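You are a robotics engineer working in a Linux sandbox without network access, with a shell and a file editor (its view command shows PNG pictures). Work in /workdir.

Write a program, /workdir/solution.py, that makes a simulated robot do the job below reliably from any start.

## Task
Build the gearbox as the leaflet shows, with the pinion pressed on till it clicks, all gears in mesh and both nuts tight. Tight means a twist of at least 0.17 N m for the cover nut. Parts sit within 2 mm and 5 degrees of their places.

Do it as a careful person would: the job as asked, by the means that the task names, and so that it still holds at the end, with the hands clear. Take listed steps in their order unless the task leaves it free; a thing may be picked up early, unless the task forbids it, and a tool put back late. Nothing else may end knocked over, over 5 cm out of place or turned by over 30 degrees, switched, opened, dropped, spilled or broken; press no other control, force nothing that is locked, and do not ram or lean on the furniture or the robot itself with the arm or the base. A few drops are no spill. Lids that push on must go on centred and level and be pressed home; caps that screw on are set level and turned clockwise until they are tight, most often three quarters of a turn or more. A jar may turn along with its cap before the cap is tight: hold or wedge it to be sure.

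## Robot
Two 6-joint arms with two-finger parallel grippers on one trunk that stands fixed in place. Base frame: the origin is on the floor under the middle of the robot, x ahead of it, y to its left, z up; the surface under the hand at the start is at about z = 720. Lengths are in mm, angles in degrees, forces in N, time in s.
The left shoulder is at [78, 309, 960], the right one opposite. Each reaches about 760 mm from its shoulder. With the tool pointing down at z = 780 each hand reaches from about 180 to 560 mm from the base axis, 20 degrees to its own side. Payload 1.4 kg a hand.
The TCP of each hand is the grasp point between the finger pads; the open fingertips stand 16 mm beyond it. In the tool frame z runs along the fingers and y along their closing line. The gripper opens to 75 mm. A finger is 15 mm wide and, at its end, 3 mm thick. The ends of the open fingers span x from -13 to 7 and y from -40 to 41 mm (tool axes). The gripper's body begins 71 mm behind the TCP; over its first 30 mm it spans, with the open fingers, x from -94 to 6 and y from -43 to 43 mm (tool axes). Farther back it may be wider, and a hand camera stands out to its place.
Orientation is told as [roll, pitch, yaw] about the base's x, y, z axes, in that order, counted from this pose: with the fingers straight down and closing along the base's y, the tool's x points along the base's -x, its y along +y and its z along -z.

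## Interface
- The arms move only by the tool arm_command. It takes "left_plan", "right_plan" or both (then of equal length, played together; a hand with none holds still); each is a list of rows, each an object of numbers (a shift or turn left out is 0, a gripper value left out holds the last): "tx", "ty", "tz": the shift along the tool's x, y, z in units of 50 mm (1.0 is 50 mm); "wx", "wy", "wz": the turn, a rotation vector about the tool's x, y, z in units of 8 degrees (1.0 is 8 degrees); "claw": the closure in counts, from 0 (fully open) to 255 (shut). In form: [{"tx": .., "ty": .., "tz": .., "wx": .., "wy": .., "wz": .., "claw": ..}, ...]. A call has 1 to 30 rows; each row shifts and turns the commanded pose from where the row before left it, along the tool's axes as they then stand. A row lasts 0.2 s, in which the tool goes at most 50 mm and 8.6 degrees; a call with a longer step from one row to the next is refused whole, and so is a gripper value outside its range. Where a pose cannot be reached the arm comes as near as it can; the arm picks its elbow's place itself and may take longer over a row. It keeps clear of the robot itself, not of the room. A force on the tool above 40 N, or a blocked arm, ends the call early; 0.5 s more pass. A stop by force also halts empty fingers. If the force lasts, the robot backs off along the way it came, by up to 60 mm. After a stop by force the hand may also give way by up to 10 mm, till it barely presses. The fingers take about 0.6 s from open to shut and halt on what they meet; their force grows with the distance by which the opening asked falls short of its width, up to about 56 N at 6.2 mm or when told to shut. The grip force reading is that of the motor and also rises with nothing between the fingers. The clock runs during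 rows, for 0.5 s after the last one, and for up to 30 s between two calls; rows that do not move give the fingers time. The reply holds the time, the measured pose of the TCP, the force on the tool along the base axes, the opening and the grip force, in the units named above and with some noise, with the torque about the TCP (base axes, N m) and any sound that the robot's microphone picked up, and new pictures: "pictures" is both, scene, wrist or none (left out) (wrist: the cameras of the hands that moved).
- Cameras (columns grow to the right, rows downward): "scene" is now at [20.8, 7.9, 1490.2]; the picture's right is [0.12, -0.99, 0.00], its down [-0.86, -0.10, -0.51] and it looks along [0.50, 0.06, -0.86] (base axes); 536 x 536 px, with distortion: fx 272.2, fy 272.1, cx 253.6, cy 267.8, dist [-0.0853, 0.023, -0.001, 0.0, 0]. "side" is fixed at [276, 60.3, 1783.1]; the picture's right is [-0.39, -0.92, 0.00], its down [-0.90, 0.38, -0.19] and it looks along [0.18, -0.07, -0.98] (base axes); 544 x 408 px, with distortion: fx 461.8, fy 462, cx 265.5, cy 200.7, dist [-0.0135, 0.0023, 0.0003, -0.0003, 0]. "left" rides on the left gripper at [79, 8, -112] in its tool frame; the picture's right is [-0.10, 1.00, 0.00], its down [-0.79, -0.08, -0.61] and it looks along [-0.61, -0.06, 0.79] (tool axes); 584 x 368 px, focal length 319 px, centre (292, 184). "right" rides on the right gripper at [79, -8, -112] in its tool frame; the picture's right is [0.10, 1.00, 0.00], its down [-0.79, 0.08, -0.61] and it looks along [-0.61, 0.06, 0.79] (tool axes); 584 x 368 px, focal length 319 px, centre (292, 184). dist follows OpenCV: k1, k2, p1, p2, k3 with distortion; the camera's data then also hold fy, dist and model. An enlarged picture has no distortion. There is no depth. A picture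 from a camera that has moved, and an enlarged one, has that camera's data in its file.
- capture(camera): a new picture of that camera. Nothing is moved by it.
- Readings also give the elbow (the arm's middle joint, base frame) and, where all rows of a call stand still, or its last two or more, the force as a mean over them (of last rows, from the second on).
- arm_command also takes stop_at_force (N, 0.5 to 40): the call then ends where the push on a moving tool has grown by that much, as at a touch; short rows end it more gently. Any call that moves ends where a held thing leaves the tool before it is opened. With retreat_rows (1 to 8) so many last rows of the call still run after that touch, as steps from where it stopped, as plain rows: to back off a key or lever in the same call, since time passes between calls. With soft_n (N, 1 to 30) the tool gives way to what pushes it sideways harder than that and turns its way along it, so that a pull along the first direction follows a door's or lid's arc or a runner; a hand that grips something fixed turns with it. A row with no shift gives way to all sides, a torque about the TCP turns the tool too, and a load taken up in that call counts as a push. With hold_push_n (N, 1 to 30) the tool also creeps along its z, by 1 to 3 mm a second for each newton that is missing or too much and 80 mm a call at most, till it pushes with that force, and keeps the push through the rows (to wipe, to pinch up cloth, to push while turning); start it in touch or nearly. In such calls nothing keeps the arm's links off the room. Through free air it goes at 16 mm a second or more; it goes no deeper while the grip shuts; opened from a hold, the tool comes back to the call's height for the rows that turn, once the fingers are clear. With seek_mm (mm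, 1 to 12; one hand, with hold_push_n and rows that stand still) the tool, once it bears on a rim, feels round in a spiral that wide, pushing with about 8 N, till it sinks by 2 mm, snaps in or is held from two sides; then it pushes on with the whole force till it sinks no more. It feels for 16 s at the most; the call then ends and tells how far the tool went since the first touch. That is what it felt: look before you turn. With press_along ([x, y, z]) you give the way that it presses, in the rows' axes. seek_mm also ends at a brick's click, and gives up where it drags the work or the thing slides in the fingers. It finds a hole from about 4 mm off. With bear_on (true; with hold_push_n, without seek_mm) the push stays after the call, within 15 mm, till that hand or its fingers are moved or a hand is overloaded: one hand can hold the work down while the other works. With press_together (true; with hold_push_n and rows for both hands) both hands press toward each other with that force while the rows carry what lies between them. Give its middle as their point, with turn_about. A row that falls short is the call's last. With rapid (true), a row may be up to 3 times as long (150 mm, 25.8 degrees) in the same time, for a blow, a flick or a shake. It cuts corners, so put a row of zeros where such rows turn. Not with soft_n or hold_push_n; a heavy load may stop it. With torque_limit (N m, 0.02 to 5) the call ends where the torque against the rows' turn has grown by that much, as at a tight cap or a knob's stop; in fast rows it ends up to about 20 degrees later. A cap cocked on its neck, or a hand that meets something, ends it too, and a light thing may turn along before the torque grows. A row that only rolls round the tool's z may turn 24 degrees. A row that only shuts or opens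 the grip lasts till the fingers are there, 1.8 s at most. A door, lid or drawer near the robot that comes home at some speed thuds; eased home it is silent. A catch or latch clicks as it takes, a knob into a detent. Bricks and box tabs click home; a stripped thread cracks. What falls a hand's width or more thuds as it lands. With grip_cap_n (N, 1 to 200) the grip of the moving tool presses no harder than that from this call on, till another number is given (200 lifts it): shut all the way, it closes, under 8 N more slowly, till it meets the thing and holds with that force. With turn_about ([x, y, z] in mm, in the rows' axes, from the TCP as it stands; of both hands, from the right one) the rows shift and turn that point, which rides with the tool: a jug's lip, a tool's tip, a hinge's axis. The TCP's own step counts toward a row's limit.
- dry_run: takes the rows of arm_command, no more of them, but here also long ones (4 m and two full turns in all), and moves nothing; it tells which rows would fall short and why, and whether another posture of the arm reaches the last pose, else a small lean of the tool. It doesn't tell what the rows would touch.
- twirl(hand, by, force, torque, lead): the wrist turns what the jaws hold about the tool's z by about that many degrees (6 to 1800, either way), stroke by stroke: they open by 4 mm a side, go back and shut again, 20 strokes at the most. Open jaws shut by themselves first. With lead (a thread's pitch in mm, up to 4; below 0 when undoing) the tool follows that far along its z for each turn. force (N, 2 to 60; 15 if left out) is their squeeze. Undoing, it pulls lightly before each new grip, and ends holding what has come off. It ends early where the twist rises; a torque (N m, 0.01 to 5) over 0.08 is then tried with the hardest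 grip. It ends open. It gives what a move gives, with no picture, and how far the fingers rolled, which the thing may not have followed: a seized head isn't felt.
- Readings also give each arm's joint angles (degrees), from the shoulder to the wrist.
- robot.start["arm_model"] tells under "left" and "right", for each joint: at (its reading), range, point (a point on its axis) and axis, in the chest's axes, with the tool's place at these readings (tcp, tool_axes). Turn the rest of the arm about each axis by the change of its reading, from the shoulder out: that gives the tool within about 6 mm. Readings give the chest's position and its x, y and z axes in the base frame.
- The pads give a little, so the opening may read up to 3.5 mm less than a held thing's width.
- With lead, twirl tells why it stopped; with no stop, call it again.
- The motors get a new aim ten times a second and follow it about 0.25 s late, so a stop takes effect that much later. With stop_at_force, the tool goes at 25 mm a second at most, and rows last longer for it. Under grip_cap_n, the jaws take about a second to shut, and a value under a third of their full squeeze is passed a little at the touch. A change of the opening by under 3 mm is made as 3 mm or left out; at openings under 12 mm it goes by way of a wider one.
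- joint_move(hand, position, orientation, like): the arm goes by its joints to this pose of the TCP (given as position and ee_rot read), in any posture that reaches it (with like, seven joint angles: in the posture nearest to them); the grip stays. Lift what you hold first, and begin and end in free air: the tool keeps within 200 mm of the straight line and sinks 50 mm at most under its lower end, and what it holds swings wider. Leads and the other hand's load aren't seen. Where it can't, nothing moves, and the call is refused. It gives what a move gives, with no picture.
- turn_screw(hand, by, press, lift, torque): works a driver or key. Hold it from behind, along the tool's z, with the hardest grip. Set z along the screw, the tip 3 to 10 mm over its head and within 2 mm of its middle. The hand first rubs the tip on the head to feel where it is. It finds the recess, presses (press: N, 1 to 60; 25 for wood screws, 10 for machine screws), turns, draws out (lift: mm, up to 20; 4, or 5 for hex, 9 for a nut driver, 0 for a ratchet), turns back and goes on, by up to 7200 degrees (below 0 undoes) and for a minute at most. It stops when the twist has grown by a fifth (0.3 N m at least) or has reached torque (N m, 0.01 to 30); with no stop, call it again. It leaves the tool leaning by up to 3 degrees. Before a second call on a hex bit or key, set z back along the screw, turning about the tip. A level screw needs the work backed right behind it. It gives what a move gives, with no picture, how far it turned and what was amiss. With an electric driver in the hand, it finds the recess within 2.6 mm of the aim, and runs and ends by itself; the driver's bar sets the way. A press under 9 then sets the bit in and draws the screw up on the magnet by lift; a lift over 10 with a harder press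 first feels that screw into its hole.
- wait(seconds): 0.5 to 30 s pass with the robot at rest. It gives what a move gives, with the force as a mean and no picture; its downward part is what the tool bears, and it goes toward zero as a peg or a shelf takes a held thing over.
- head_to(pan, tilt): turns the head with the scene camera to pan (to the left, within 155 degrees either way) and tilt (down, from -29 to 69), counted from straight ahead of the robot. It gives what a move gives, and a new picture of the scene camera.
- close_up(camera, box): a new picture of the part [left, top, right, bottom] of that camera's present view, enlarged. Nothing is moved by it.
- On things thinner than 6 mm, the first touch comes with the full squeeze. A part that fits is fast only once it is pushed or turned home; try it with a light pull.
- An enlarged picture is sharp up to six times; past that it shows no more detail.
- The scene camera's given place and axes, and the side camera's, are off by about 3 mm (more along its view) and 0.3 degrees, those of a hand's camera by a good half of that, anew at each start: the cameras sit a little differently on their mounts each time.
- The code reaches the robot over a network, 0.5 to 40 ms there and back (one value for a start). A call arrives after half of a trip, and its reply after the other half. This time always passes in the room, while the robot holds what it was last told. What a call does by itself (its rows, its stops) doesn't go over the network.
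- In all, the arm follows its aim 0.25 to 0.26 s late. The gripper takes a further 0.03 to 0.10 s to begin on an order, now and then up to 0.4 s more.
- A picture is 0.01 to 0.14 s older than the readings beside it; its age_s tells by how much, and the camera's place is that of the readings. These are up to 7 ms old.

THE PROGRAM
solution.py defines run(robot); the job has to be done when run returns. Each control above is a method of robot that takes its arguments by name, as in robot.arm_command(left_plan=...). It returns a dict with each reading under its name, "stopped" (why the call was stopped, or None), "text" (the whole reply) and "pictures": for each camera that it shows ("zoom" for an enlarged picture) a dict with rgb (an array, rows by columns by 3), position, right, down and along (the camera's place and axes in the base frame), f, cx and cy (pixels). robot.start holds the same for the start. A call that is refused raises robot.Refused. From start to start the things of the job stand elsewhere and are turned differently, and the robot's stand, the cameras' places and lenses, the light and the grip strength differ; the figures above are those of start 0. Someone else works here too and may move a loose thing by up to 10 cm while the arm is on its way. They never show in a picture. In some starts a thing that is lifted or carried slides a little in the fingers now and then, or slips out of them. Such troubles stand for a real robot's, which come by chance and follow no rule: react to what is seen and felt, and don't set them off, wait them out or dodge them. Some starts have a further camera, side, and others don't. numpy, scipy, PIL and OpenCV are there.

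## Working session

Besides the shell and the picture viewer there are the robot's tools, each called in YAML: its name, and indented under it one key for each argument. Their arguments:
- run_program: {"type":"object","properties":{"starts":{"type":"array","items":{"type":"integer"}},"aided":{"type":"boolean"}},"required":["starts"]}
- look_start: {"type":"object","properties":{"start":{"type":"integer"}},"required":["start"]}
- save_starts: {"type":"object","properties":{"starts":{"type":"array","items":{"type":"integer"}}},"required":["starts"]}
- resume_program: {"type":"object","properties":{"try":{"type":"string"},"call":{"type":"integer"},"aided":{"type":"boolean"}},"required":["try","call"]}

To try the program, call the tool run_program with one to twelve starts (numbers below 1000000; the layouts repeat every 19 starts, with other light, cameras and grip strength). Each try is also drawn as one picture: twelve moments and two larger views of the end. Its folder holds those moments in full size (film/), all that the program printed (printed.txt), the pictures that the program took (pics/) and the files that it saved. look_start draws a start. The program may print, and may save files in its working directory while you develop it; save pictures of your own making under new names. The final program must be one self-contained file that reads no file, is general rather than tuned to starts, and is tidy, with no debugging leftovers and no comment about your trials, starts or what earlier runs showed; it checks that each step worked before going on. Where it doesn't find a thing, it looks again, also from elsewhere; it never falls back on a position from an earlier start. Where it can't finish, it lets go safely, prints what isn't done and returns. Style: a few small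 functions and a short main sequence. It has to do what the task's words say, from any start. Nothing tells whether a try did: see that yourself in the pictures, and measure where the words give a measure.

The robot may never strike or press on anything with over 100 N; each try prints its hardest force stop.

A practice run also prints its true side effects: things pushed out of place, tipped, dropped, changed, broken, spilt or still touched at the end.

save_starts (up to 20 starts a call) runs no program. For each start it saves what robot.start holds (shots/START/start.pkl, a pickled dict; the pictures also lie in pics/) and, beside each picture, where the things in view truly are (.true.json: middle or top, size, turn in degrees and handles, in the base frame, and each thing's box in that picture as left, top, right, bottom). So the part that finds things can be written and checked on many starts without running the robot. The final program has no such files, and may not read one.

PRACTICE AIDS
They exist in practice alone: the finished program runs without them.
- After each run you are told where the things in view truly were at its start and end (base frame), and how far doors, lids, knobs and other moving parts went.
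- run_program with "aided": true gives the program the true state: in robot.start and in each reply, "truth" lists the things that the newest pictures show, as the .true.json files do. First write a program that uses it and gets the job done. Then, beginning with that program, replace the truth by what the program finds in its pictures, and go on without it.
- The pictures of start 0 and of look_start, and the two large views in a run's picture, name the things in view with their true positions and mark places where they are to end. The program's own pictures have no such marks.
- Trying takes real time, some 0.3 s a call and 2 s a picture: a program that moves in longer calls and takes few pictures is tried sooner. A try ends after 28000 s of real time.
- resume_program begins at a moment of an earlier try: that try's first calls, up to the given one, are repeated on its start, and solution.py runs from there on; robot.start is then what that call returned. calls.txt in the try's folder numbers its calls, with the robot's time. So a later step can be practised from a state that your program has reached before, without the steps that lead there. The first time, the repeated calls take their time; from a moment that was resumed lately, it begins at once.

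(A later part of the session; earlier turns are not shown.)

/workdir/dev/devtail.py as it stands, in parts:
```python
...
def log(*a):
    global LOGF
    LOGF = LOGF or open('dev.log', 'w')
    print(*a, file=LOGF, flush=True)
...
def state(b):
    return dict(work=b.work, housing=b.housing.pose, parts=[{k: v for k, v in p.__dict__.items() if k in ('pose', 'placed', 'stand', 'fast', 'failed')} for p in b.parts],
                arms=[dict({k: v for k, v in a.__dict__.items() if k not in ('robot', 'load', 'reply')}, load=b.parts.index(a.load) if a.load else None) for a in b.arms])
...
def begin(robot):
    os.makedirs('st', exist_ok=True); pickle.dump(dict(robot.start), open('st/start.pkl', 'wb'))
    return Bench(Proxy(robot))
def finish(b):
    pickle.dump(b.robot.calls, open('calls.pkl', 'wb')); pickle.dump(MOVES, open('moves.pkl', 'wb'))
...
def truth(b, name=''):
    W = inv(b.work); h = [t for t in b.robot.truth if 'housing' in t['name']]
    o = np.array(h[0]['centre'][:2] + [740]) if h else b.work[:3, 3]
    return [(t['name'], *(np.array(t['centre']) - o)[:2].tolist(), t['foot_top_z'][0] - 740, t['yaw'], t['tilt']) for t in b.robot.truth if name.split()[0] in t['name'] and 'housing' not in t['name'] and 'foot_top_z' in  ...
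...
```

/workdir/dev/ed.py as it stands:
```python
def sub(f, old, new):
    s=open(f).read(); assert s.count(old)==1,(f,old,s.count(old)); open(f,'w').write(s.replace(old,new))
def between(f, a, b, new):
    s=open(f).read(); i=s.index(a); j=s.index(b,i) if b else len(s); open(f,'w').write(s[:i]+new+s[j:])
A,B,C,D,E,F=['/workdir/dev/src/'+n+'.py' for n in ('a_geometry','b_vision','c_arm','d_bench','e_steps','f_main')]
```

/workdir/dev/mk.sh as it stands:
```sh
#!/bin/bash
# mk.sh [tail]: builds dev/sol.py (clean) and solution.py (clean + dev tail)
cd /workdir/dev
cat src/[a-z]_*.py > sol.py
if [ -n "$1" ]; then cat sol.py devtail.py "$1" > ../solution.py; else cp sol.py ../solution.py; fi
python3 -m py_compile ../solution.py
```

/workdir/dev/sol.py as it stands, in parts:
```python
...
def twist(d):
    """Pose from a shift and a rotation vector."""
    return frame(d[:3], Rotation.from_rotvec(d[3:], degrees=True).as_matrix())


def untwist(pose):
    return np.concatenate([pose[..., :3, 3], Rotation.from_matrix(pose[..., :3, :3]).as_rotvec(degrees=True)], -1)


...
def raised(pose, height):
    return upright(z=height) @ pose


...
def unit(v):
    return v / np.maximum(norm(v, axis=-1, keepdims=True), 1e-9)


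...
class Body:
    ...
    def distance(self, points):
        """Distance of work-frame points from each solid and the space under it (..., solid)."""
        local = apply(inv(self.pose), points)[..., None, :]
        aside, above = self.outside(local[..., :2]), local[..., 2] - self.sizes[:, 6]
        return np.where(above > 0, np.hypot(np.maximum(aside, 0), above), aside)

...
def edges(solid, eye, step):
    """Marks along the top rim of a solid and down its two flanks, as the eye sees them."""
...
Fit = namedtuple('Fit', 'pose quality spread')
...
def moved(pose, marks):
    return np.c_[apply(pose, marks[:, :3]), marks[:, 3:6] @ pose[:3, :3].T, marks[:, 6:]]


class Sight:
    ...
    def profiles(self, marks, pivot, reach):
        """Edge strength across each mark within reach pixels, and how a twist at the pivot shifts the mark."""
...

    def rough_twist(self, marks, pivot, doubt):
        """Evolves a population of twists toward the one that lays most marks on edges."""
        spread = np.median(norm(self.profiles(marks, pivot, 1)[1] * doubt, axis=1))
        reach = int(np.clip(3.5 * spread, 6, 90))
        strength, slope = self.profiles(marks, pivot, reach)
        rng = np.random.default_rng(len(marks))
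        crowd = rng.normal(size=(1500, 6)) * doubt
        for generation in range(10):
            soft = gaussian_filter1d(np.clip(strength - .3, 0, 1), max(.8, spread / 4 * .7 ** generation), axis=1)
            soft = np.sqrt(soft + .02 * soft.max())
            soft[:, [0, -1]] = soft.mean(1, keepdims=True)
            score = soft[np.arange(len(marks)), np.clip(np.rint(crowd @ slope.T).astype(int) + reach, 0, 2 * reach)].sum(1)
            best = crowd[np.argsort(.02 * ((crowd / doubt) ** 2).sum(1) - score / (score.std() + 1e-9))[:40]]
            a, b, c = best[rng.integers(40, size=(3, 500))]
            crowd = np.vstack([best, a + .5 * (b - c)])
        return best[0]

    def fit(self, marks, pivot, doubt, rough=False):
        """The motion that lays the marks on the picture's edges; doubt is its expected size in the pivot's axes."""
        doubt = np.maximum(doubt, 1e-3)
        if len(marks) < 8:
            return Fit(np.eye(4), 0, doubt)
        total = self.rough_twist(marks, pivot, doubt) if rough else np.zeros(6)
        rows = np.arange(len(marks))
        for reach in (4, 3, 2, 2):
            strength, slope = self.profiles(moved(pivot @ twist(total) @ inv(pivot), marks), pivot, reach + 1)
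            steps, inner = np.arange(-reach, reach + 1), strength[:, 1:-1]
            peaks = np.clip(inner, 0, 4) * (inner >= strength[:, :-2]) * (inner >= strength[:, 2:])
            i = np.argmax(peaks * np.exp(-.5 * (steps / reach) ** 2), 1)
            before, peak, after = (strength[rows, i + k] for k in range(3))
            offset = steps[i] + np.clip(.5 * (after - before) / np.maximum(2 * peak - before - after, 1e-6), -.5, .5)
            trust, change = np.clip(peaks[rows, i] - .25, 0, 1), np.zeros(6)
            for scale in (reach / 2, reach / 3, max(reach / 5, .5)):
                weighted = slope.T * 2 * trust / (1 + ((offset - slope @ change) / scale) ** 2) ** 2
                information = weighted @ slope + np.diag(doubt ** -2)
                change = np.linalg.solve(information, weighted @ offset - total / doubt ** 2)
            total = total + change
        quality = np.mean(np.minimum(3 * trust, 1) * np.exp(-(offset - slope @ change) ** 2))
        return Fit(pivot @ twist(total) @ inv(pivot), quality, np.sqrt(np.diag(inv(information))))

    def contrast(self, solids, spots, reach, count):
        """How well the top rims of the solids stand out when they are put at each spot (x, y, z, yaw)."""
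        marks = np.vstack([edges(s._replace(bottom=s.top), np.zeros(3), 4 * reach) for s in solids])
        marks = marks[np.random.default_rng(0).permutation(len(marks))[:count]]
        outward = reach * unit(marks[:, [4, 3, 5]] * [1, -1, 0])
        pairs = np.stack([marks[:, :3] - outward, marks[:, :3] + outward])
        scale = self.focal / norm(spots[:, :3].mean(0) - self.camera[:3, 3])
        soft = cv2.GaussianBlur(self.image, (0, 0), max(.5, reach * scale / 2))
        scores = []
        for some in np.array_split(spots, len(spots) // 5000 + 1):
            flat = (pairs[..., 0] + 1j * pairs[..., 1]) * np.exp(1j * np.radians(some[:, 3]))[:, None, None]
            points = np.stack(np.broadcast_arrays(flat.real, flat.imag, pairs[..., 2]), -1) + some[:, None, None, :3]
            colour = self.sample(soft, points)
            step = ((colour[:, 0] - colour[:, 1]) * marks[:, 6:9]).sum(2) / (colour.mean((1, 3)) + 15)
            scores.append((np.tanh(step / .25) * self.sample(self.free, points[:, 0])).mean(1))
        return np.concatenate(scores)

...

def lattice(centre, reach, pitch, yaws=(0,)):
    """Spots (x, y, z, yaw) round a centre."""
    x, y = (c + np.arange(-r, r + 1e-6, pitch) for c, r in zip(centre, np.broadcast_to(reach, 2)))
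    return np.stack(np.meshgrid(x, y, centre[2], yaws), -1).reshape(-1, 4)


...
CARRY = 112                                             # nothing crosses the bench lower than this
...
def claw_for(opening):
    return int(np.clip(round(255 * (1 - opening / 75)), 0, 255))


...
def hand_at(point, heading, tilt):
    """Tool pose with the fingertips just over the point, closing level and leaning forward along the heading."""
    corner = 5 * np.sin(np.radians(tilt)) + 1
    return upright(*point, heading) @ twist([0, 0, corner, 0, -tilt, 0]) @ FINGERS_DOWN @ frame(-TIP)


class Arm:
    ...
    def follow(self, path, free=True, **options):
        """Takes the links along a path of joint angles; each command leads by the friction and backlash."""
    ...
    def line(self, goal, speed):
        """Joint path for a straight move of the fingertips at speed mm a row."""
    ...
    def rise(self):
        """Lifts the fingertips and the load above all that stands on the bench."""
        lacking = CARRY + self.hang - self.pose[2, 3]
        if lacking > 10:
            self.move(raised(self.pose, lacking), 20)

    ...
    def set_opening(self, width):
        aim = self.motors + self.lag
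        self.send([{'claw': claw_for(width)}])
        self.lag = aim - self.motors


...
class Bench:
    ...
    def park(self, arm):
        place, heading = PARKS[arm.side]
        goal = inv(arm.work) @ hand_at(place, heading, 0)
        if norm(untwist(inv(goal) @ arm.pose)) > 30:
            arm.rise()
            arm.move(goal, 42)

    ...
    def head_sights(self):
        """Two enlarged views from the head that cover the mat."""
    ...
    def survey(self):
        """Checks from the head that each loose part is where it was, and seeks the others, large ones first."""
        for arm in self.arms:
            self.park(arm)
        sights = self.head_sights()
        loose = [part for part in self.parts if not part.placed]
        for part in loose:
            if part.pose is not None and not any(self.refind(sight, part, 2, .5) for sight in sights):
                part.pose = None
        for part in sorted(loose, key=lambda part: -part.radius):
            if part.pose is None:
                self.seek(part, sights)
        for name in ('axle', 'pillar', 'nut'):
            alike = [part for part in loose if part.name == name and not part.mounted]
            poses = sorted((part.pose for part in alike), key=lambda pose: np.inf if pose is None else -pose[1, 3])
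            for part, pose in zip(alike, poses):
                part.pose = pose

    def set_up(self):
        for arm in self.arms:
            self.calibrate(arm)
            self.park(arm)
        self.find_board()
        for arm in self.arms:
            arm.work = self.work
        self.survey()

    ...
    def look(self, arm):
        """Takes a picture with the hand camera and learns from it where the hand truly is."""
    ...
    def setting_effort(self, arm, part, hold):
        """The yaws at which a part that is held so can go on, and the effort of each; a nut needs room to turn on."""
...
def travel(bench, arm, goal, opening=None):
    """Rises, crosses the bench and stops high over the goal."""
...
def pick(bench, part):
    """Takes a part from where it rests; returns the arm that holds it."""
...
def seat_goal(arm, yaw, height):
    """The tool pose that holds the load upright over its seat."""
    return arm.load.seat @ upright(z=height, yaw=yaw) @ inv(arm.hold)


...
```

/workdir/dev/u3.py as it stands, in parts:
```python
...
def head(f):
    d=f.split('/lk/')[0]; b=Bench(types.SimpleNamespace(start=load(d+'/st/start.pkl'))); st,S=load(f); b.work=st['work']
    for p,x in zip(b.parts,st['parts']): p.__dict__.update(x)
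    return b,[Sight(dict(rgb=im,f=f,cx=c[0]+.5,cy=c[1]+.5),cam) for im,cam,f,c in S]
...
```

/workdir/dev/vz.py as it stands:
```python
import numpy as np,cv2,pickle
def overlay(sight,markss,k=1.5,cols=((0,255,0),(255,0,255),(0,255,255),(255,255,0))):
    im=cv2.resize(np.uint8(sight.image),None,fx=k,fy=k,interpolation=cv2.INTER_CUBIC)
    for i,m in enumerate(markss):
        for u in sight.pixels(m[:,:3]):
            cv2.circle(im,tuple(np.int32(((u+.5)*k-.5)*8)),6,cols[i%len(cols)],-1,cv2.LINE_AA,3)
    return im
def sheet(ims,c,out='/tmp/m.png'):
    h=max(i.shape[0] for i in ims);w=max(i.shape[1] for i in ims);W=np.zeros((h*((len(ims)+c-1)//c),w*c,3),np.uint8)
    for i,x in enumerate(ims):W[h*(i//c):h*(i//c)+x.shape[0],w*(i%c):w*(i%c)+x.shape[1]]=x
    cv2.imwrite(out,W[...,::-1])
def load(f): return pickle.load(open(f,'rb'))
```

View /workdir/runs/027_start103/film.png

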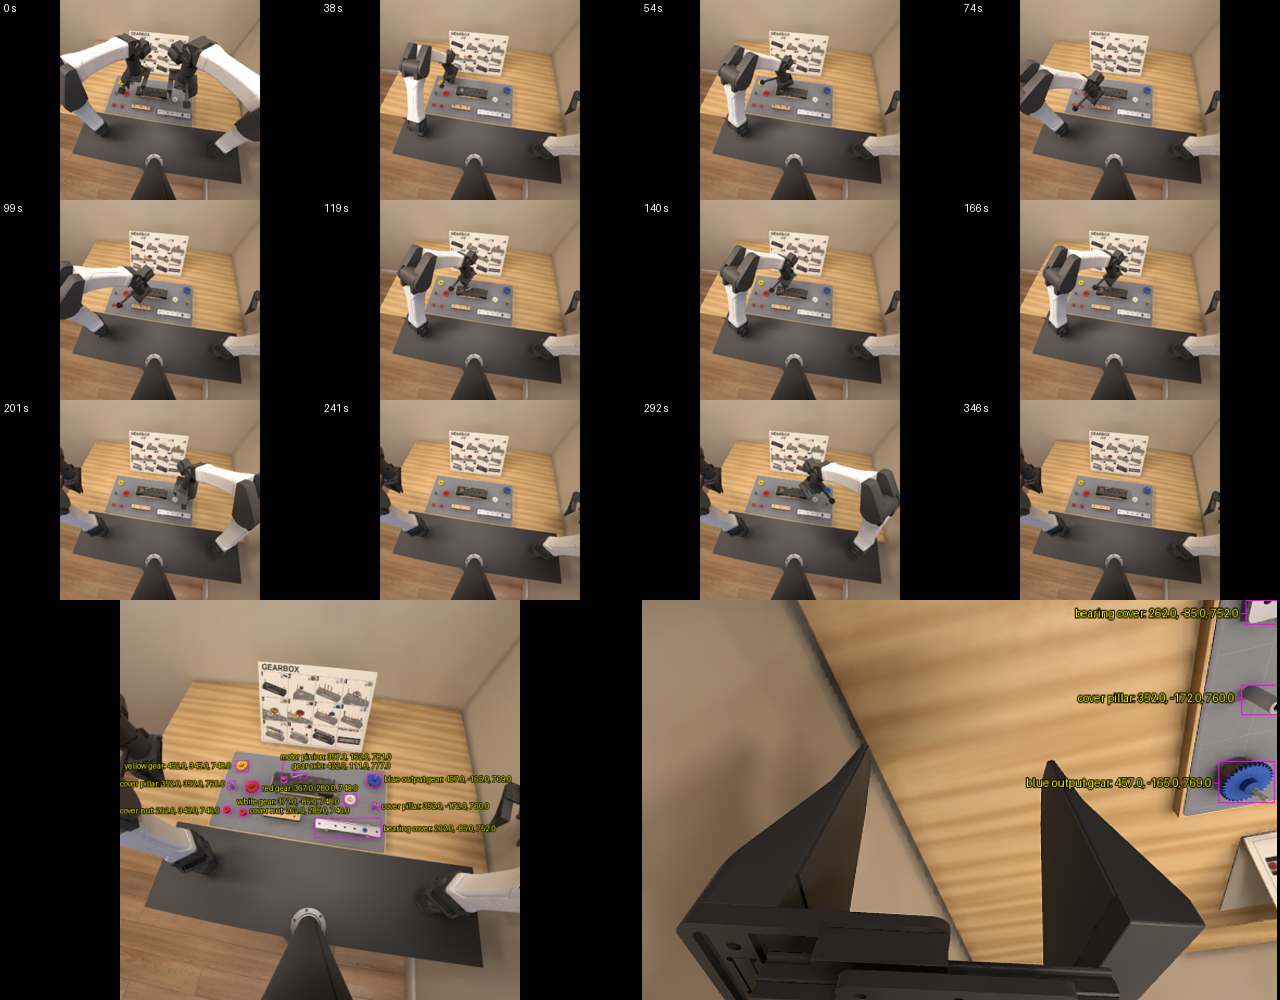

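```bash
cd /workdir/runs; grep -n -B14 -A3 "left the tool" 027_start103/dev.log | cut -c1-220; python3 - <<'EOF'
import pickle
c=pickle.load(open('027_start103/calls.pkl','rb'))
for n,name,k,r in c:
    if r.get('stopped'): print(n,name,len(k.get('left_plan',[])),r['text'][:1500]); i=n
for n,name,k,r in c[i-1:i+6]:
    print(n,name,[t for t in r.get('truth',[]) if 'axle' in t['name']])
EOF
grep -n -B8 -A22 "SETBACK" 027_start100/dev.log | cut -c1-170
```

```text
81-[43 76] move n5 want [-0.1   2.12  1.56 -3.97 -0.35  0.14] err [ 0.04  0.22 -0.26  0.21 -0.29  0.25] mm [-0.19 -1.26 -0.03] 
82-[44 77] move n1 want [ 0.    0.    0.    0.    0.35 -0.2 ] err [-0.19  0.02  0.4  -0.31  0.2  -0.29] mm [-0.81  2.2  -1.31] 
83-[45 78] move n1 want [ 0.   -0.39  0.    0.   -0.48  0.13] err [-0.08 -0.23  0.   -0.09 -0.1   0.27] mm [ 0.77 -0.6   0.84] 
84-[46 79] move n1 want [ 0.    0.27  0.    0.    0.   -0.3 ] err [-0.02 -0.19  0.16 -0.12  0.   -0.3 ] mm [0.07 0.31 0.24] 
85-[47 79] look l q0.89 sd0.15 corr [ 0.21 -0.4  -0.14  0.02 -0.11 -0.04] tip [-124.56   99.72   42.91]
86-    refind axle q0.74 [-125.03   99.8     3.     -0.     -0.     -0.14] 
87-[48 80] open 0 -> 4.8 56.8 
88-[49 80] look l q0.88 sd0.15 corr [ 0.04  0.11  0.12 -0.03 -0.02  0.01] tip [-125.47   99.94   41.76]
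89-    hold q0.74/0.74  change [-0.2  -0.11 -0.03 -0.03 -0.02 -0.31] mid [-125.24   99.58] foot 3.0 lean 0.0 true (-125.0, 100.0, 3.0, -90.0, 0)
90-[50 82] move n7 want [ 0.01 -4.4  -2.48  6.88  0.    0.01] err [-0.01 -0.07  0.69 -0.5  -0.   -0.31] mm [-2.16  1.4  -2.1 ] 
91--- put_on
92-[50 82] STATE put_on
93--- offer
94-[51 84] move n7 want [  0.02  -9.86 -12.47  22.32   0.     0.02] err [-0.02  0.15 -0.15 -0.04 -0.   -0.12] mm [ 0.81 -0.24  0.04] 
95:SETBACK in offer stopped in row 8 (left hand): the held thing left the tool; the commanded pose is now the measured one
96--- recover
97-[52 87] STATE recover
98-[53 88] open 13 -> 13.0 0.0 
52 arm_command 8 time: 86.8
left_position: [395.9, 133.0, 906.7]
left_ee_rot: [-1.2, -10.0, -18.6]
left_force: [-1.4, 0.6, -0.4]
left_torque: [-0.04, -0.01, -0.03]
left_grip_width: 0.0
left_grip_force: 42.2
left_joint angles: [25.6, 24.4, 0.0, 90.7, 54.9, 90.0, 6.9]
left_elbow: [176.0, 243.9, 1201.0]
right_position: [230.8, -454.3, 976.6]
right_ee_rot: [-0.8, 0.4, -20.2]
right_force: [0.5, -0.5, -0.3]
right_torque: [-0.03, 0.02, -0.04]
right_grip_width: 75.0
right_grip_force: 0.0
right_joint angles: [-38.1, 0.0, 0.0, 105.5, 74.7, 90.9, -17.8]
right_elbow: [76.1, -311.8, 1224.0]
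left joints allow a turn about the tool's z of: [130.0, -110.0]
chest position: [-0.1, -0.0, 959.9]
chest axes: [[1.0, 0.0, 0.0], [0.0, 1.0, 0.0], [0.0, 0.0, 1.0]]
head pan, tilt: [9.1, 65.2]
stopped in row 8 (left hand): the held thing left the tool; the commanded pose is now the measured one
52 arm_command [{'name': 'gear axle', 'centre': [412.0, 107.0, 783.0], 'size': [6.0, 6.0, 58.0], 'yaw': -135.0, 'tilt': 84, 'foot_top_z': [777.0, 790.0]}, {'name': 'gear axle', 'centre': [272.0, 145.0, 772.0], 'size': [6.0, 6.0, 58.0], 'yaw': -90.0, 'tilt': 0, 'foot_top_z': [743.0, 801.0]}, {'name': 'gear axle', 'centre': [272.0, 100.0, 772.0], 'size': [6.0, 6.0, 58.0], 'yaw': -90.0, 'tilt': 0, 'foot_top_z': [743.0, 801.0]}]
53 arm_command [{'name': 'gear axle', 'centre': [411.0, 109.0, 778.0], 'size': [6.0, 6.0, 58.0], 'yaw': 123.0, 'tilt': 92, 'foot_top_z': [774.0, 782.0]}, {'name': 'gear axle', 'centre': [272.0, 145.0, 772.0], 'size': [6.0, 6.0, 58.0], 'yaw': -90.0, 'tilt': 0, 'foot_top_z': [743.0, 801.0]}, {'name': 'gear axle', 'centre': [272.0, 100.0, 772.0], 'size': [6.0, 6.0, 58.0], 'yaw': -90.0, 'tilt': 0, 'foot_top_z': [743.0, 801.0]}]
54 arm_command [{'name': 'gear axle', 'centre': [411.0, 109.0, 778.0], 'size': [6.0, 6.0, 58.0], 'yaw': 123.0, 'tilt': 92, 'foot_top_z': [774.0, 782.0]}, {'name': 'gear axle', 'centre': [272.0, 145.0, 772.0], 'size': [6.0, 6.0, 58.0], 'yaw': -90.0, 'tilt': 0, 'foot_top_z': [743.0, 801.0]}, {'name': 'gear axle', 'centre': [272.0, 100.0, 772.0], 'size': [6.0, 6.0, 58.0], 'yaw': -90.0, 'tilt': 0, 'foot_top_z': [743.0, 801.0]}]
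55 close_up [{'name': 'gear axle', 'centre': [411.0, 109.0, 778.0], 'size': [6.0, 6.0, 58.0], 'yaw': 123.0, 'tilt': 92, 'foot_top_z': [774.0, 782.0]}, {'name': 'gear axle', 'centre': [272.0, 145.0, 772.0], 'size': [6.0, 6.0, 58.0], 'yaw': -90.0, 'tilt': 0, 'foot_top_z': [743.0, 801.0]}, {'name': 'gear axle', 'centre': [272.0, 100.0, 772.0], 'size': [6.0, 6.0, 58.0], 'yaw': -90.0, 'tilt': 0, 'foot_top_z': [743.0, 801.0]}]
56 close_up [{'name': 'gear axle', 'centre': [411.0, 109.0, 778.0], 'size': [6.0, 6.0, 58.0], 'yaw': 123.0, 'tilt': 92, 'foot_top_z': [774.0, 782.0]}, {'name': 'gear axle', 'centre': [272.0, 145.0, 772.0], 'size': [6.0, 6.0, 58.0], 'yaw': -90.0, 'tilt': 0, 'foot_top_z': [743.0, 801.0]}, {'name': 'gear axle', 'centre': [272.0, 100.0, 772.0], 'size': [6.0, 6.0, 58.0], 'yaw': -90.0, 'tilt': 0, 'foot_top_z': [743.0, 801.0]}]
57 arm_command [{'name': 'gear axle', 'centre': [411.0, 109.0, 778.0], 'size': [6.0, 6.0, 58.0], 'yaw': 123.0, 'tilt': 92, 'foot_top_z': [774.0, 782.0]}, {'name': 'gear axle', 'centre': [272.0, 145.0, 772.0], 'size': [6.0, 6.0, 58.0], 'yaw': -90.0, 'tilt': 0, 'foot_top_z': [743.0, 801.0]}, {'name': 'gear axle', 'centre': [272.0, 100.0, 772.0], 'size': [6.0, 6.0, 58.0], 'yaw': -90.0, 'tilt': 0, 'foot_top_z': [743.0, 801.0]}]
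58 capture [{'name': 'gear axle', 'centre': [411.0, 109.0, 778.0], 'size': [6.0, 6.0, 58.0], 'yaw': 123.0, 'tilt': 92, 'foot_top_z': [774.0, 782.0]}, {'name': 'gear axle', 'centre': [272.0, 145.0, 772.0], 'size': [6.0, 6.0, 58.0], 'yaw': -90.0, 'tilt': 0, 'foot_top_z': [743.0, 801.0]}, {'name': 'gear axle', 'centre': [272.0, 100.0, 772.0], 'size': [6.0, 6.0, 58.0], 'yaw': -90.0, 'tilt': 0, 'foot_top_z': [743.0, 801.0]}]
271-===== yellow gear left tilt 30 heading -5
272-[151 214] move n5 want [-0.   -1.37 -6.55  7.92 -0.   -0.  ] err [ 0.    0.14 -0.27  0.27  0.   -0.1 ] mm [-0.15 -0.09 -0.25] 
273-[152 218] move n20 want [-66.27 -61.38  62.13  26.59  30.09  26.81] err [-0.24  0.24  0.73 -0.47 -0.18 -0.42] mm [-1.34  0.11 -3.94] 
274-[153 222] move n15 want [ 44.32  45.98 -37.97 -38.36   0.87  19.03] err [-0.25 -0.29  0.23  0.14 -0.38 -0.34] mm [-1.04  1.64  1.12] 
275-[154 222] look l q0.97 sd0.64 corr [-0.09 -1.2   3.58 -0.19 -0.27  0.31] tip [ 53.79 255.38 117.69]
276-[155 224] move n7 want [  0.14   5.65   7.01 -12.45   0.31  -0.11] err [ 0.18  0.13 -0.82  0.55  0.08  0.01] mm [ 1.96 -1.66  2.61] 
277-[156 224] look l q0.94 sd0.28 corr [ 0.47  0.4  -0.34 -0.15  0.08 -0.13] tip [ 57.42 253.76  46.79]
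278-    refind yellow gear q0.00 [ 53.52 255.77   0.    -0.     0.   105.06] NOT THERE
279:SETBACK in pick the yellow gear is not where it was
280--- recover
281-[156 224] STATE recover
282-[157 227] move n6 want [-0.   -4.57 -7.11 11.67 -0.   -0.  ] err [ 0.08 -0.05  0.59 -0.48  0.28  0.01] mm [-0.81  0.17 -2.29] 
283-[158 230] move n13 want [-44.34 -47.01  38.23  38.69  -0.68 -18.77] err [-0.21 -1.12  0.67 -0.13 -0.48 -0.13] mm [-1.82 -2.03  1.36] 
284-    refind yellow gear q0.00 False NOT THERE
285-    refind yellow gear q0.00 [ 51.28 251.44   0.    -0.    -0.   133.57] NOT THERE
286-    refind red gear q0.00 False NOT THERE
287-    refind red gear q0.71 [-29.99 190.05   0.     0.    -0.     0.02] 
288-    refind blue gear q0.63 [  60.16 -255.18    2.     -0.     -0.    148.25] 
289-    refind pillar q0.00 False NOT THERE
290-    refind pillar q0.83 [-44.9  262.01  -0.    -0.    -0.    -1.94] 
291-    refind pillar q0.84 [ -44.95 -261.9    -0.     -0.     -0.      0.27] 
292-    refind cover q0.78 [-134.91 -175.09    7.      0.      0.      0.04] 
293-    refind nut q0.00 False NOT THERE
294-    refind nut q0.70 [-135.11  254.91   -0.     -0.      0.      1.04] 
295-    refind nut q0.00 False NOT THERE
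296-    refind nut q0.71 [-135.14  194.9     0.     -0.      0.     -0.72] 
297-    seek yellow gear [ 36.58 184.02   0.     0.    -0.     1.62]
298--- pick
299-[160 230] STATE pick
300-===== yellow gear left tilt 30 heading -15
301-[161 241] move n16 want [ 51.91  46.02 -35.98 -39.35  -0.19  16.84] err [ 0.01  0.12 -0.57  0.24  0.01  0.05] mm [ 1.54 -0.48  1.83] 
```

```bash
cd /workdir/dev; ls ../runs/027_start103/lk/head*; cat > u16.py <<'EOF'
from u3 import *
fs=sorted(glob.glob('/workdir/runs/027_start103/lk/head*'))
b,S0=head(fs[0]); b,S1=head(fs[1]); ims=[]
for a,c in zip(S0,S1):
    d=cv2.GaussianBlur(c.image-a.image,(0,0),1); d=norm(d,axis=2); print(a.image.shape,np.percentile(d,[50,90,99]),a.focal/norm(a.camera[:3,3]), untwist(inv(a.camera)@c.camera))
    ims+=[np.uint8(c.image),np.uint8(np.clip(d*5,0,255))[...,None].repeat(3,2)]
sheet(ims,2)
EOF
python3 u16.py
```

```text
../runs/027_start103/lk/head_005.pkl
../runs/027_start103/lk/head_056.pkl
../runs/027_start103/lk/head_131.pkl
../runs/027_start103/lk/head_143.pkl
../runs/027_start103/lk/head_155.pkl
../runs/027_start103/lk/head_167.pkl
../runs/027_start103/lk/head_179.pkl
../runs/027_start103/lk/head_191.pkl
../runs/027_start103/lk/head_203.pkl
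(536, 536, 3) [ 6.2  9.2 12.7] 1.2837664092625323 [ 0.1  0.1 -0.   0.  -0.   0. ]
(536, 536, 3) [ 1.8  7.5 25. ] 1.1724910089796703 [ 0.1 -0.  -0.  -0.  -0.   0. ]
```

View /tmp/m.png

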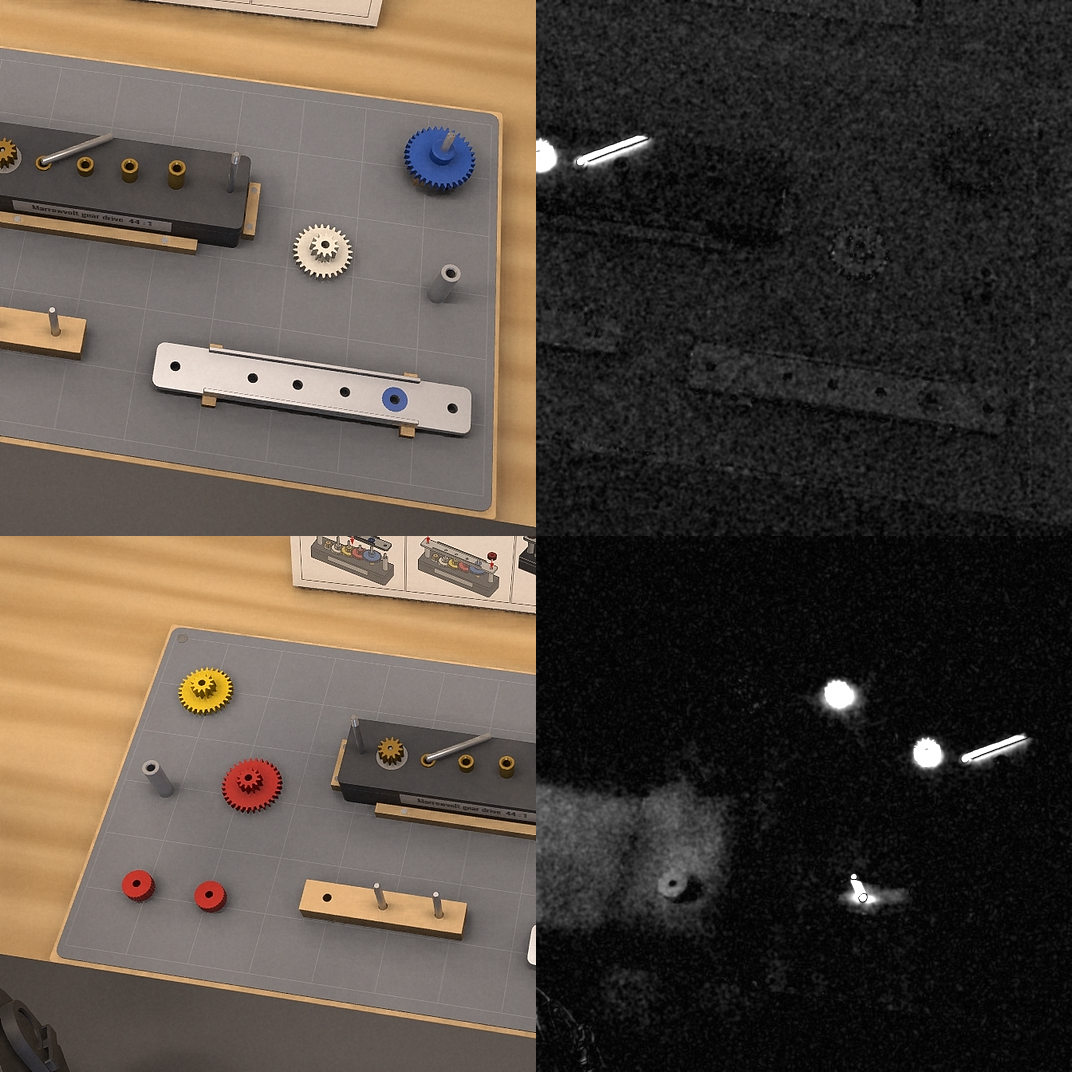

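```bash
cd /workdir/dev; cp -r src src_v3; python3 - <<'EOF'
from ed import *
# --- multi-view fit
between(B, '    def rough_twist', '    def contrast', '''    def fit(self, marks, pivot, doubt, rough=False):
        return fit_views([(self, marks)], pivot, doubt, rough)

    def changes(self, before):
        """Area and line of sight of each patch that looks otherwise than in an earlier picture of the same view."""
        now, then = (np.log(cv2.GaussianBlur(sight.image, (0, 0), 1) + 15) for sight in (self, before))
        changed = np.uint8(norm(now - then - np.median(now - then, (0, 1)), axis=2) > .25)
        stats, middles = cv2.connectedComponentsWithStats(cv2.morphologyEx(changed, cv2.MORPH_CLOSE, np.ones((5, 5))))[2:]
        rays = unit(np.c_[middles - self.centre, np.full(len(middles), self.focal)]) @ self.camera[:3, :3].T
        return [(area, ray) for area, ray in zip(stats[1:, cv2.CC_STAT_AREA], rays[1:]) if area > 80]

''')
sub(B, 'def lattice', '''def joint_profiles(views, pivot, reach, motion=np.eye(4)):
    return [np.vstack(all_views) for all_views in zip(*(sight.profiles(moved(motion, marks), pivot, reach) for sight, marks in views))]


def rough_twist(views, pivot, doubt):
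    """Evolves a population of twists toward the one that lays most marks on edges."""
    spread = np.median(norm(joint_profiles(views, pivot, 1)[1] * doubt, axis=1))
    reach = int(np.clip(3.5 * spread, 6, 90))
    strength, slope = joint_profiles(views, pivot, reach)
    rng = np.random.default_rng(len(slope))
    crowd = rng.normal(size=(1500, 6)) * doubt
    for generation in range(10):
        soft = gaussian_filter1d(np.clip(strength - .3, 0, 1), max(.8, spread / 4 * .7 ** generation), axis=1)
        soft = np.sqrt(soft + .02 * soft.max())
        soft[:, [0, -1]] = soft.mean(1, keepdims=True)
        score = soft[np.arange(len(slope)), np.clip(np.rint(crowd @ slope.T).astype(int) + reach, 0, 2 * reach)].sum(1)
        best = crowd[np.argsort(.02 * ((crowd / doubt) ** 2).sum(1) - score / (score.std() + 1e-9))[:40]]
        a, b, c = best[rng.integers(40, size=(3, 500))]
        crowd = np.vstack([best, a + .5 * (b - c)])
    return best[0]


def fit_views(views, pivot, doubt, rough):
    """The motion that lays the marks of each view (sight, marks) on its edges; doubt is its expected size in the pivot's axes."""
    doubt = np.maximum(doubt, 1e-3)
    if min(len(marks) for _, marks in views) < 8:
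        return Fit(np.eye(4), 0, doubt)
    total = rough_twist(views, pivot, doubt) if rough else np.zeros(6)
    for reach in (4, 3, 2, 2):
        strength, slope = joint_profiles(views, pivot, reach + 1, pivot @ twist(total) @ inv(pivot))
        rows, steps, inner = np.arange(len(slope)), np.arange(-reach, reach + 1), strength[:, 1:-1]
        peaks = np.clip(inner, 0, 4) * (inner >= strength[:, :-2]) * (inner >= strength[:, 2:])
        i = np.argmax(peaks * np.exp(-.5 * (steps / reach) ** 2), 1)
        before, peak, after = (strength[rows, i + k] for k in range(3))
        offset = steps[i] + np.clip(.5 * (after - before) / np.maximum(2 * peak - before - after, 1e-6), -.5, .5)
        trust, change = np.clip(peaks[rows, i] - .25, 0, 1), np.zeros(6)
        for scale in (reach / 2, reach / 3, max(reach / 5, .5)):
            weighted = slope.T * 2 * trust / (1 + ((offset - slope @ change) / scale) ** 2) ** 2
            information = weighted @ slope + np.diag(doubt ** -2)
            change = np.linalg.solve(information, weighted @ offset - total / doubt ** 2)
        total = total + change
    quality = np.mean(np.minimum(3 * trust, 1) * np.exp(-(offset - slope @ change) ** 2))
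    return Fit(pivot @ twist(total) @ inv(pivot), quality, np.sqrt(np.diag(inv(information))))


def lattice''')
sub(D, '''        sights = self.head_sights()
        loose''', '''        self.sights = sights = self.head_sights()
        loose''')
sub(D, '''    def set_up(self):''', '''    def landings(self):
        """Where something has changed since the step began, the largest patch first, each with the sight that shows it."""
        found = []
        for before, sight in zip(self.before, self.sights):
            eye = sight.camera[:3, 3]
            for area, ray in sight.changes(before):
                points = eye + ray * ((np.arange(100, -18, -1) - eye[2]) / ray[2])[:, None]
                clear = np.min([body.distance(points).min(1) for body in self.bodies], 0) > 3
                found.append((area, sight, points[np.cumprod(clear).sum() - 1]))
        return [patch[1:] for patch in sorted(found, key=lambda patch: -patch[0])]

    def set_up(self):''')
EOF
cat > x8.py <<'EOF'
def run(robot):
    b = begin(robot); b.set_up(); rng = np.random.default_rng(int(abs(b.work[0, 3] * 7 + b.work[1, 3])))
    os.makedirs('dr', exist_ok=True)
    try:
        for k, i in enumerate([1, 0, 2, 8, 11, 3, 4, 9, 7, 12, 5, 6, 10]):
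            part = b.parts[i]; b.before = b.sights
            try:
                arm = pick(b, part); yaws, cost = b.setting_effort(arm, part, arm.hold); arm.rise()
                goal = seat_goal(arm, yaws[np.argmin(cost)], part.entry); goal = raised(goal, max(CARRY + arm.hang - goal[2, 3], 25))
                path = arm.line(goal, 35); cut = int(np.ceil(len(path) * rng.uniform(.3, 1.1))); arm.load = None; part.pose = None
                send = arm.send
                def opened(rows, **o):
                    rows[min(cut, len(rows) - 1)]['claw'] = claw_for(part.width + 14); return send(rows, **o)
                arm.send = opened
                try: arm.follow(path)
                except Setback as e: log(e)
                del arm.send
                b.robot.wait(seconds=2)
                for a in b.arms: b.park(a)
                b.sights = b.head_sights(); L = b.landings(); log('LANDINGS', part.name, [p for s, p in L], truth(b, part.name.split()[-1])); hands = []
                old = arm.taken_at[:2, 3]; tr = list(b.robot.truth)
                for s, p in [x for x in L if norm(x[1][:2] - old) > 25][:1]:
                    side = 1 if p[1] + b.work[1, 3] > 0 else -1; a = b.arms[side < 0]
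                    travel(b, a, hand_at(p, -side * 50, 0), 75); h = b.look(a); hands.append((p, b.sights.index(s), h)); b.park(a)
                pack = lambda x: (np.uint8(x.image), x.camera, x.focal, x.centre, x.free)
                pickle.dump((i, state(b), [pack(x) for x in b.before], [pack(x) for x in b.sights], [(p, n, pack(h)) for p, n, h in hands], tr, list(b.robot.truth)), open('dr/%02d.pkl' % k, 'wb'))
            except Setback as e:
                log('FAIL', e)
                for a in b.arms: a.load = None; a.set_opening(60); b.park(a)
                b.sights = b.head_sights()
    finally: finish(b)
EOF
./mk.sh x8.py; python3 u13.py 026_start21 | head -3
```

```text
pinion       3 err rms 0.05 max 0.07 q min 0.80 med 0.82 logged min 0.80 bad []
axle         12 err rms 0.10 max 0.17 q min 0.56 med 0.68 logged min 0.56 bad []
white gear   4 err rms 2.87 max 5.73 q min 0.04 med 0.69 logged min 0.04 bad [[5.731084278179755, 0.039637582252998786, 146.0]]
```

run_program:
  starts: [101,107]
  aided: true

```text
start 101: the program ran to its end; ended at 441 s after 277 calls; force stops 0; side effects: none; picture: runs/028_start101/film.png
truly, at the start (base frame, mm): gear axle middle [322.0, 240.0, 772.0], turned -90.0 degrees; gear axle middle [322.0, 195.0, 772.0], turned -90.0 degrees; gear axle middle [322.0, 150.0, 772.0], turned -90.0 degrees; white gear middle [422.0, -35.0, 748.0], turned -90.0 degrees; yellow gear middle [502.0, 395.0, 748.0], turned -90.0 degrees; red gear middle [417.0, 330.0, 748.0], turned -90.0 degrees; blue output gear middle [507.0, -115.0, 769.0], turned -90.0 degrees; cover pillar middle [402.0, 402.0, 760.0], turned -90.0 degrees; cover pillar middle [402.0, -122.0, 760.0], turned -90.0 degrees; bearing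 cover middle [312.0, -35.0, 752.0], turned -90.0 degrees; motor pinion middle [512.0, 310.0, 746.0], turned -90.0 degrees; cover nut middle [312.0, 395.0, 746.0], turned -90.0 degrees; cover nut middle [312.0, 335.0, 746.0], turned -90.0 degrees; motor spindle middle [447.0, 212.0, 779.0], turned to 0.0 degrees (shut 0.0, open 360.0); motor housing middle [447.0, 140.0, 784.0], turned -90.0 degrees; grey work board middle [407.0, 140.0, 739.0], turned -90.0 degrees
truly, at the end (base frame, mm): gear axle middle [352.0, 165.0, 743.0], turned -175.0 degrees; gear axle middle [461.0, 187.0, 777.0], turned -15.0 degrees; gear axle middle [364.0, 94.0, 743.0], turned 177.0 degrees; white gear middle [438.0, 176.0, 787.0], turned -62.0 degrees; yellow gear middle [534.0, 227.0, 748.0], turned -177.0 degrees; red gear middle [443.0, 130.0, 797.0], turned -117.0 degrees; blue output gear middle [467.0, -34.0, 758.0], turned 68.0 degrees; cover pillar middle [445.0, 282.0, 752.0], turned 178.0 degrees; cover pillar middle [502.0, -52.0, 747.0], turned 135.0 degrees; bearing cover middle [379.0, 48.0, 748.0], turned -91.0 degrees; motor pinion middle [471.0, 249.0, 780.0], turned -133.0 degrees; cover nut middle [268.0, 360.0, 746.0], turned -90.0 degrees; cover nut middle [364.0, 220.0, 746.0], turned -102.0 degrees; motor spindle middle [447.0, 212.0, 779.0], turned to -0.0 degrees (shut 0.0, open 360.0); grey work board middle [407.0, 140.0, 739.0], turned -90.0 degrees; motor housing middle [447.0, 140.0, 784.0], turned -90.0 degrees
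truly, parts that move: motor spindle turns from 0 (shut) to 360 (open) degrees: 0 at the start, 0 to 0 on the way, -0 at the end

start 107: the program ran to its end; ended at 474 s after 296 calls; force stops 0; side effects: none; picture: runs/028_start107/film.png
truly, at the start (base frame, mm): gear axle middle [272.0, 90.0, 772.0], turned -90.0 degrees; gear axle middle [272.0, 45.0, 772.0], turned -90.0 degrees; gear axle middle [272.0, 0.0, 772.0], turned -90.0 degrees; white gear middle [372.0, -185.0, 748.0], turned -90.0 degrees; yellow gear middle [452.0, 245.0, 748.0], turned -90.0 degrees; red gear middle [367.0, 180.0, 748.0], turned -90.0 degrees; blue output gear middle [457.0, -265.0, 769.0], turned -90.0 degrees; cover pillar middle [352.0, 252.0, 760.0], turned -90.0 degrees; cover pillar middle [352.0, -272.0, 760.0], turned -90.0 degrees; bearing cover middle [262.0, -185.0, 752.0], turned -90.0 degrees; motor pinion middle [462.0, 160.0, 746.0], turned -90.0 degrees; cover nut middle [262.0, 245.0, 746.0], turned -90.0 degrees; cover nut middle [262.0, 185.0, 746.0], turned -90.0 degrees; motor spindle middle [397.0, 62.0, 779.0], turned to 0.0 degrees (shut 0.0, open 360.0); motor housing middle [397.0, -10.0, 784.0], turned -90.0 degrees; grey work board middle [357.0, -10.0, 739.0], turned -90.0 degrees
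truly, at the end (base frame, mm): gear axle middle [410.0, 59.0, 777.0], turned 139.0 degrees; gear axle middle [494.0, -44.0, 743.0], turned 71.0 degrees; gear axle middle [452.0, 21.0, 743.0], turned 168.0 degrees; white gear middle [352.0, 44.0, 763.0], turned -29.0 degrees; yellow gear middle [416.0, 25.0, 783.0], turned -101.0 degrees; red gear middle [347.0, -1.0, 765.0], turned -106.0 degrees; blue output gear middle [615.0, -159.0, 744.0], turned 135.0 degrees; cover pillar middle [315.0, 189.0, 747.0], turned -176.0 degrees; cover pillar middle [391.0, -158.0, 747.0], turned 0.0 degrees; bearing cover middle [309.0, -10.0, 752.0], turned -87.0 degrees; motor pinion middle [416.0, 88.0, 780.0], turned -119.0 degrees; cover nut middle [337.0, 92.0, 746.0], turned -23.0 degrees; cover nut middle [316.0, 69.0, 747.0], turned -93.0 degrees
truly, parts that move: motor spindle turns from 0 (shut) to 360 (open) degrees: 0 at the start, 0 to 0 on the way, -0 at the end
```

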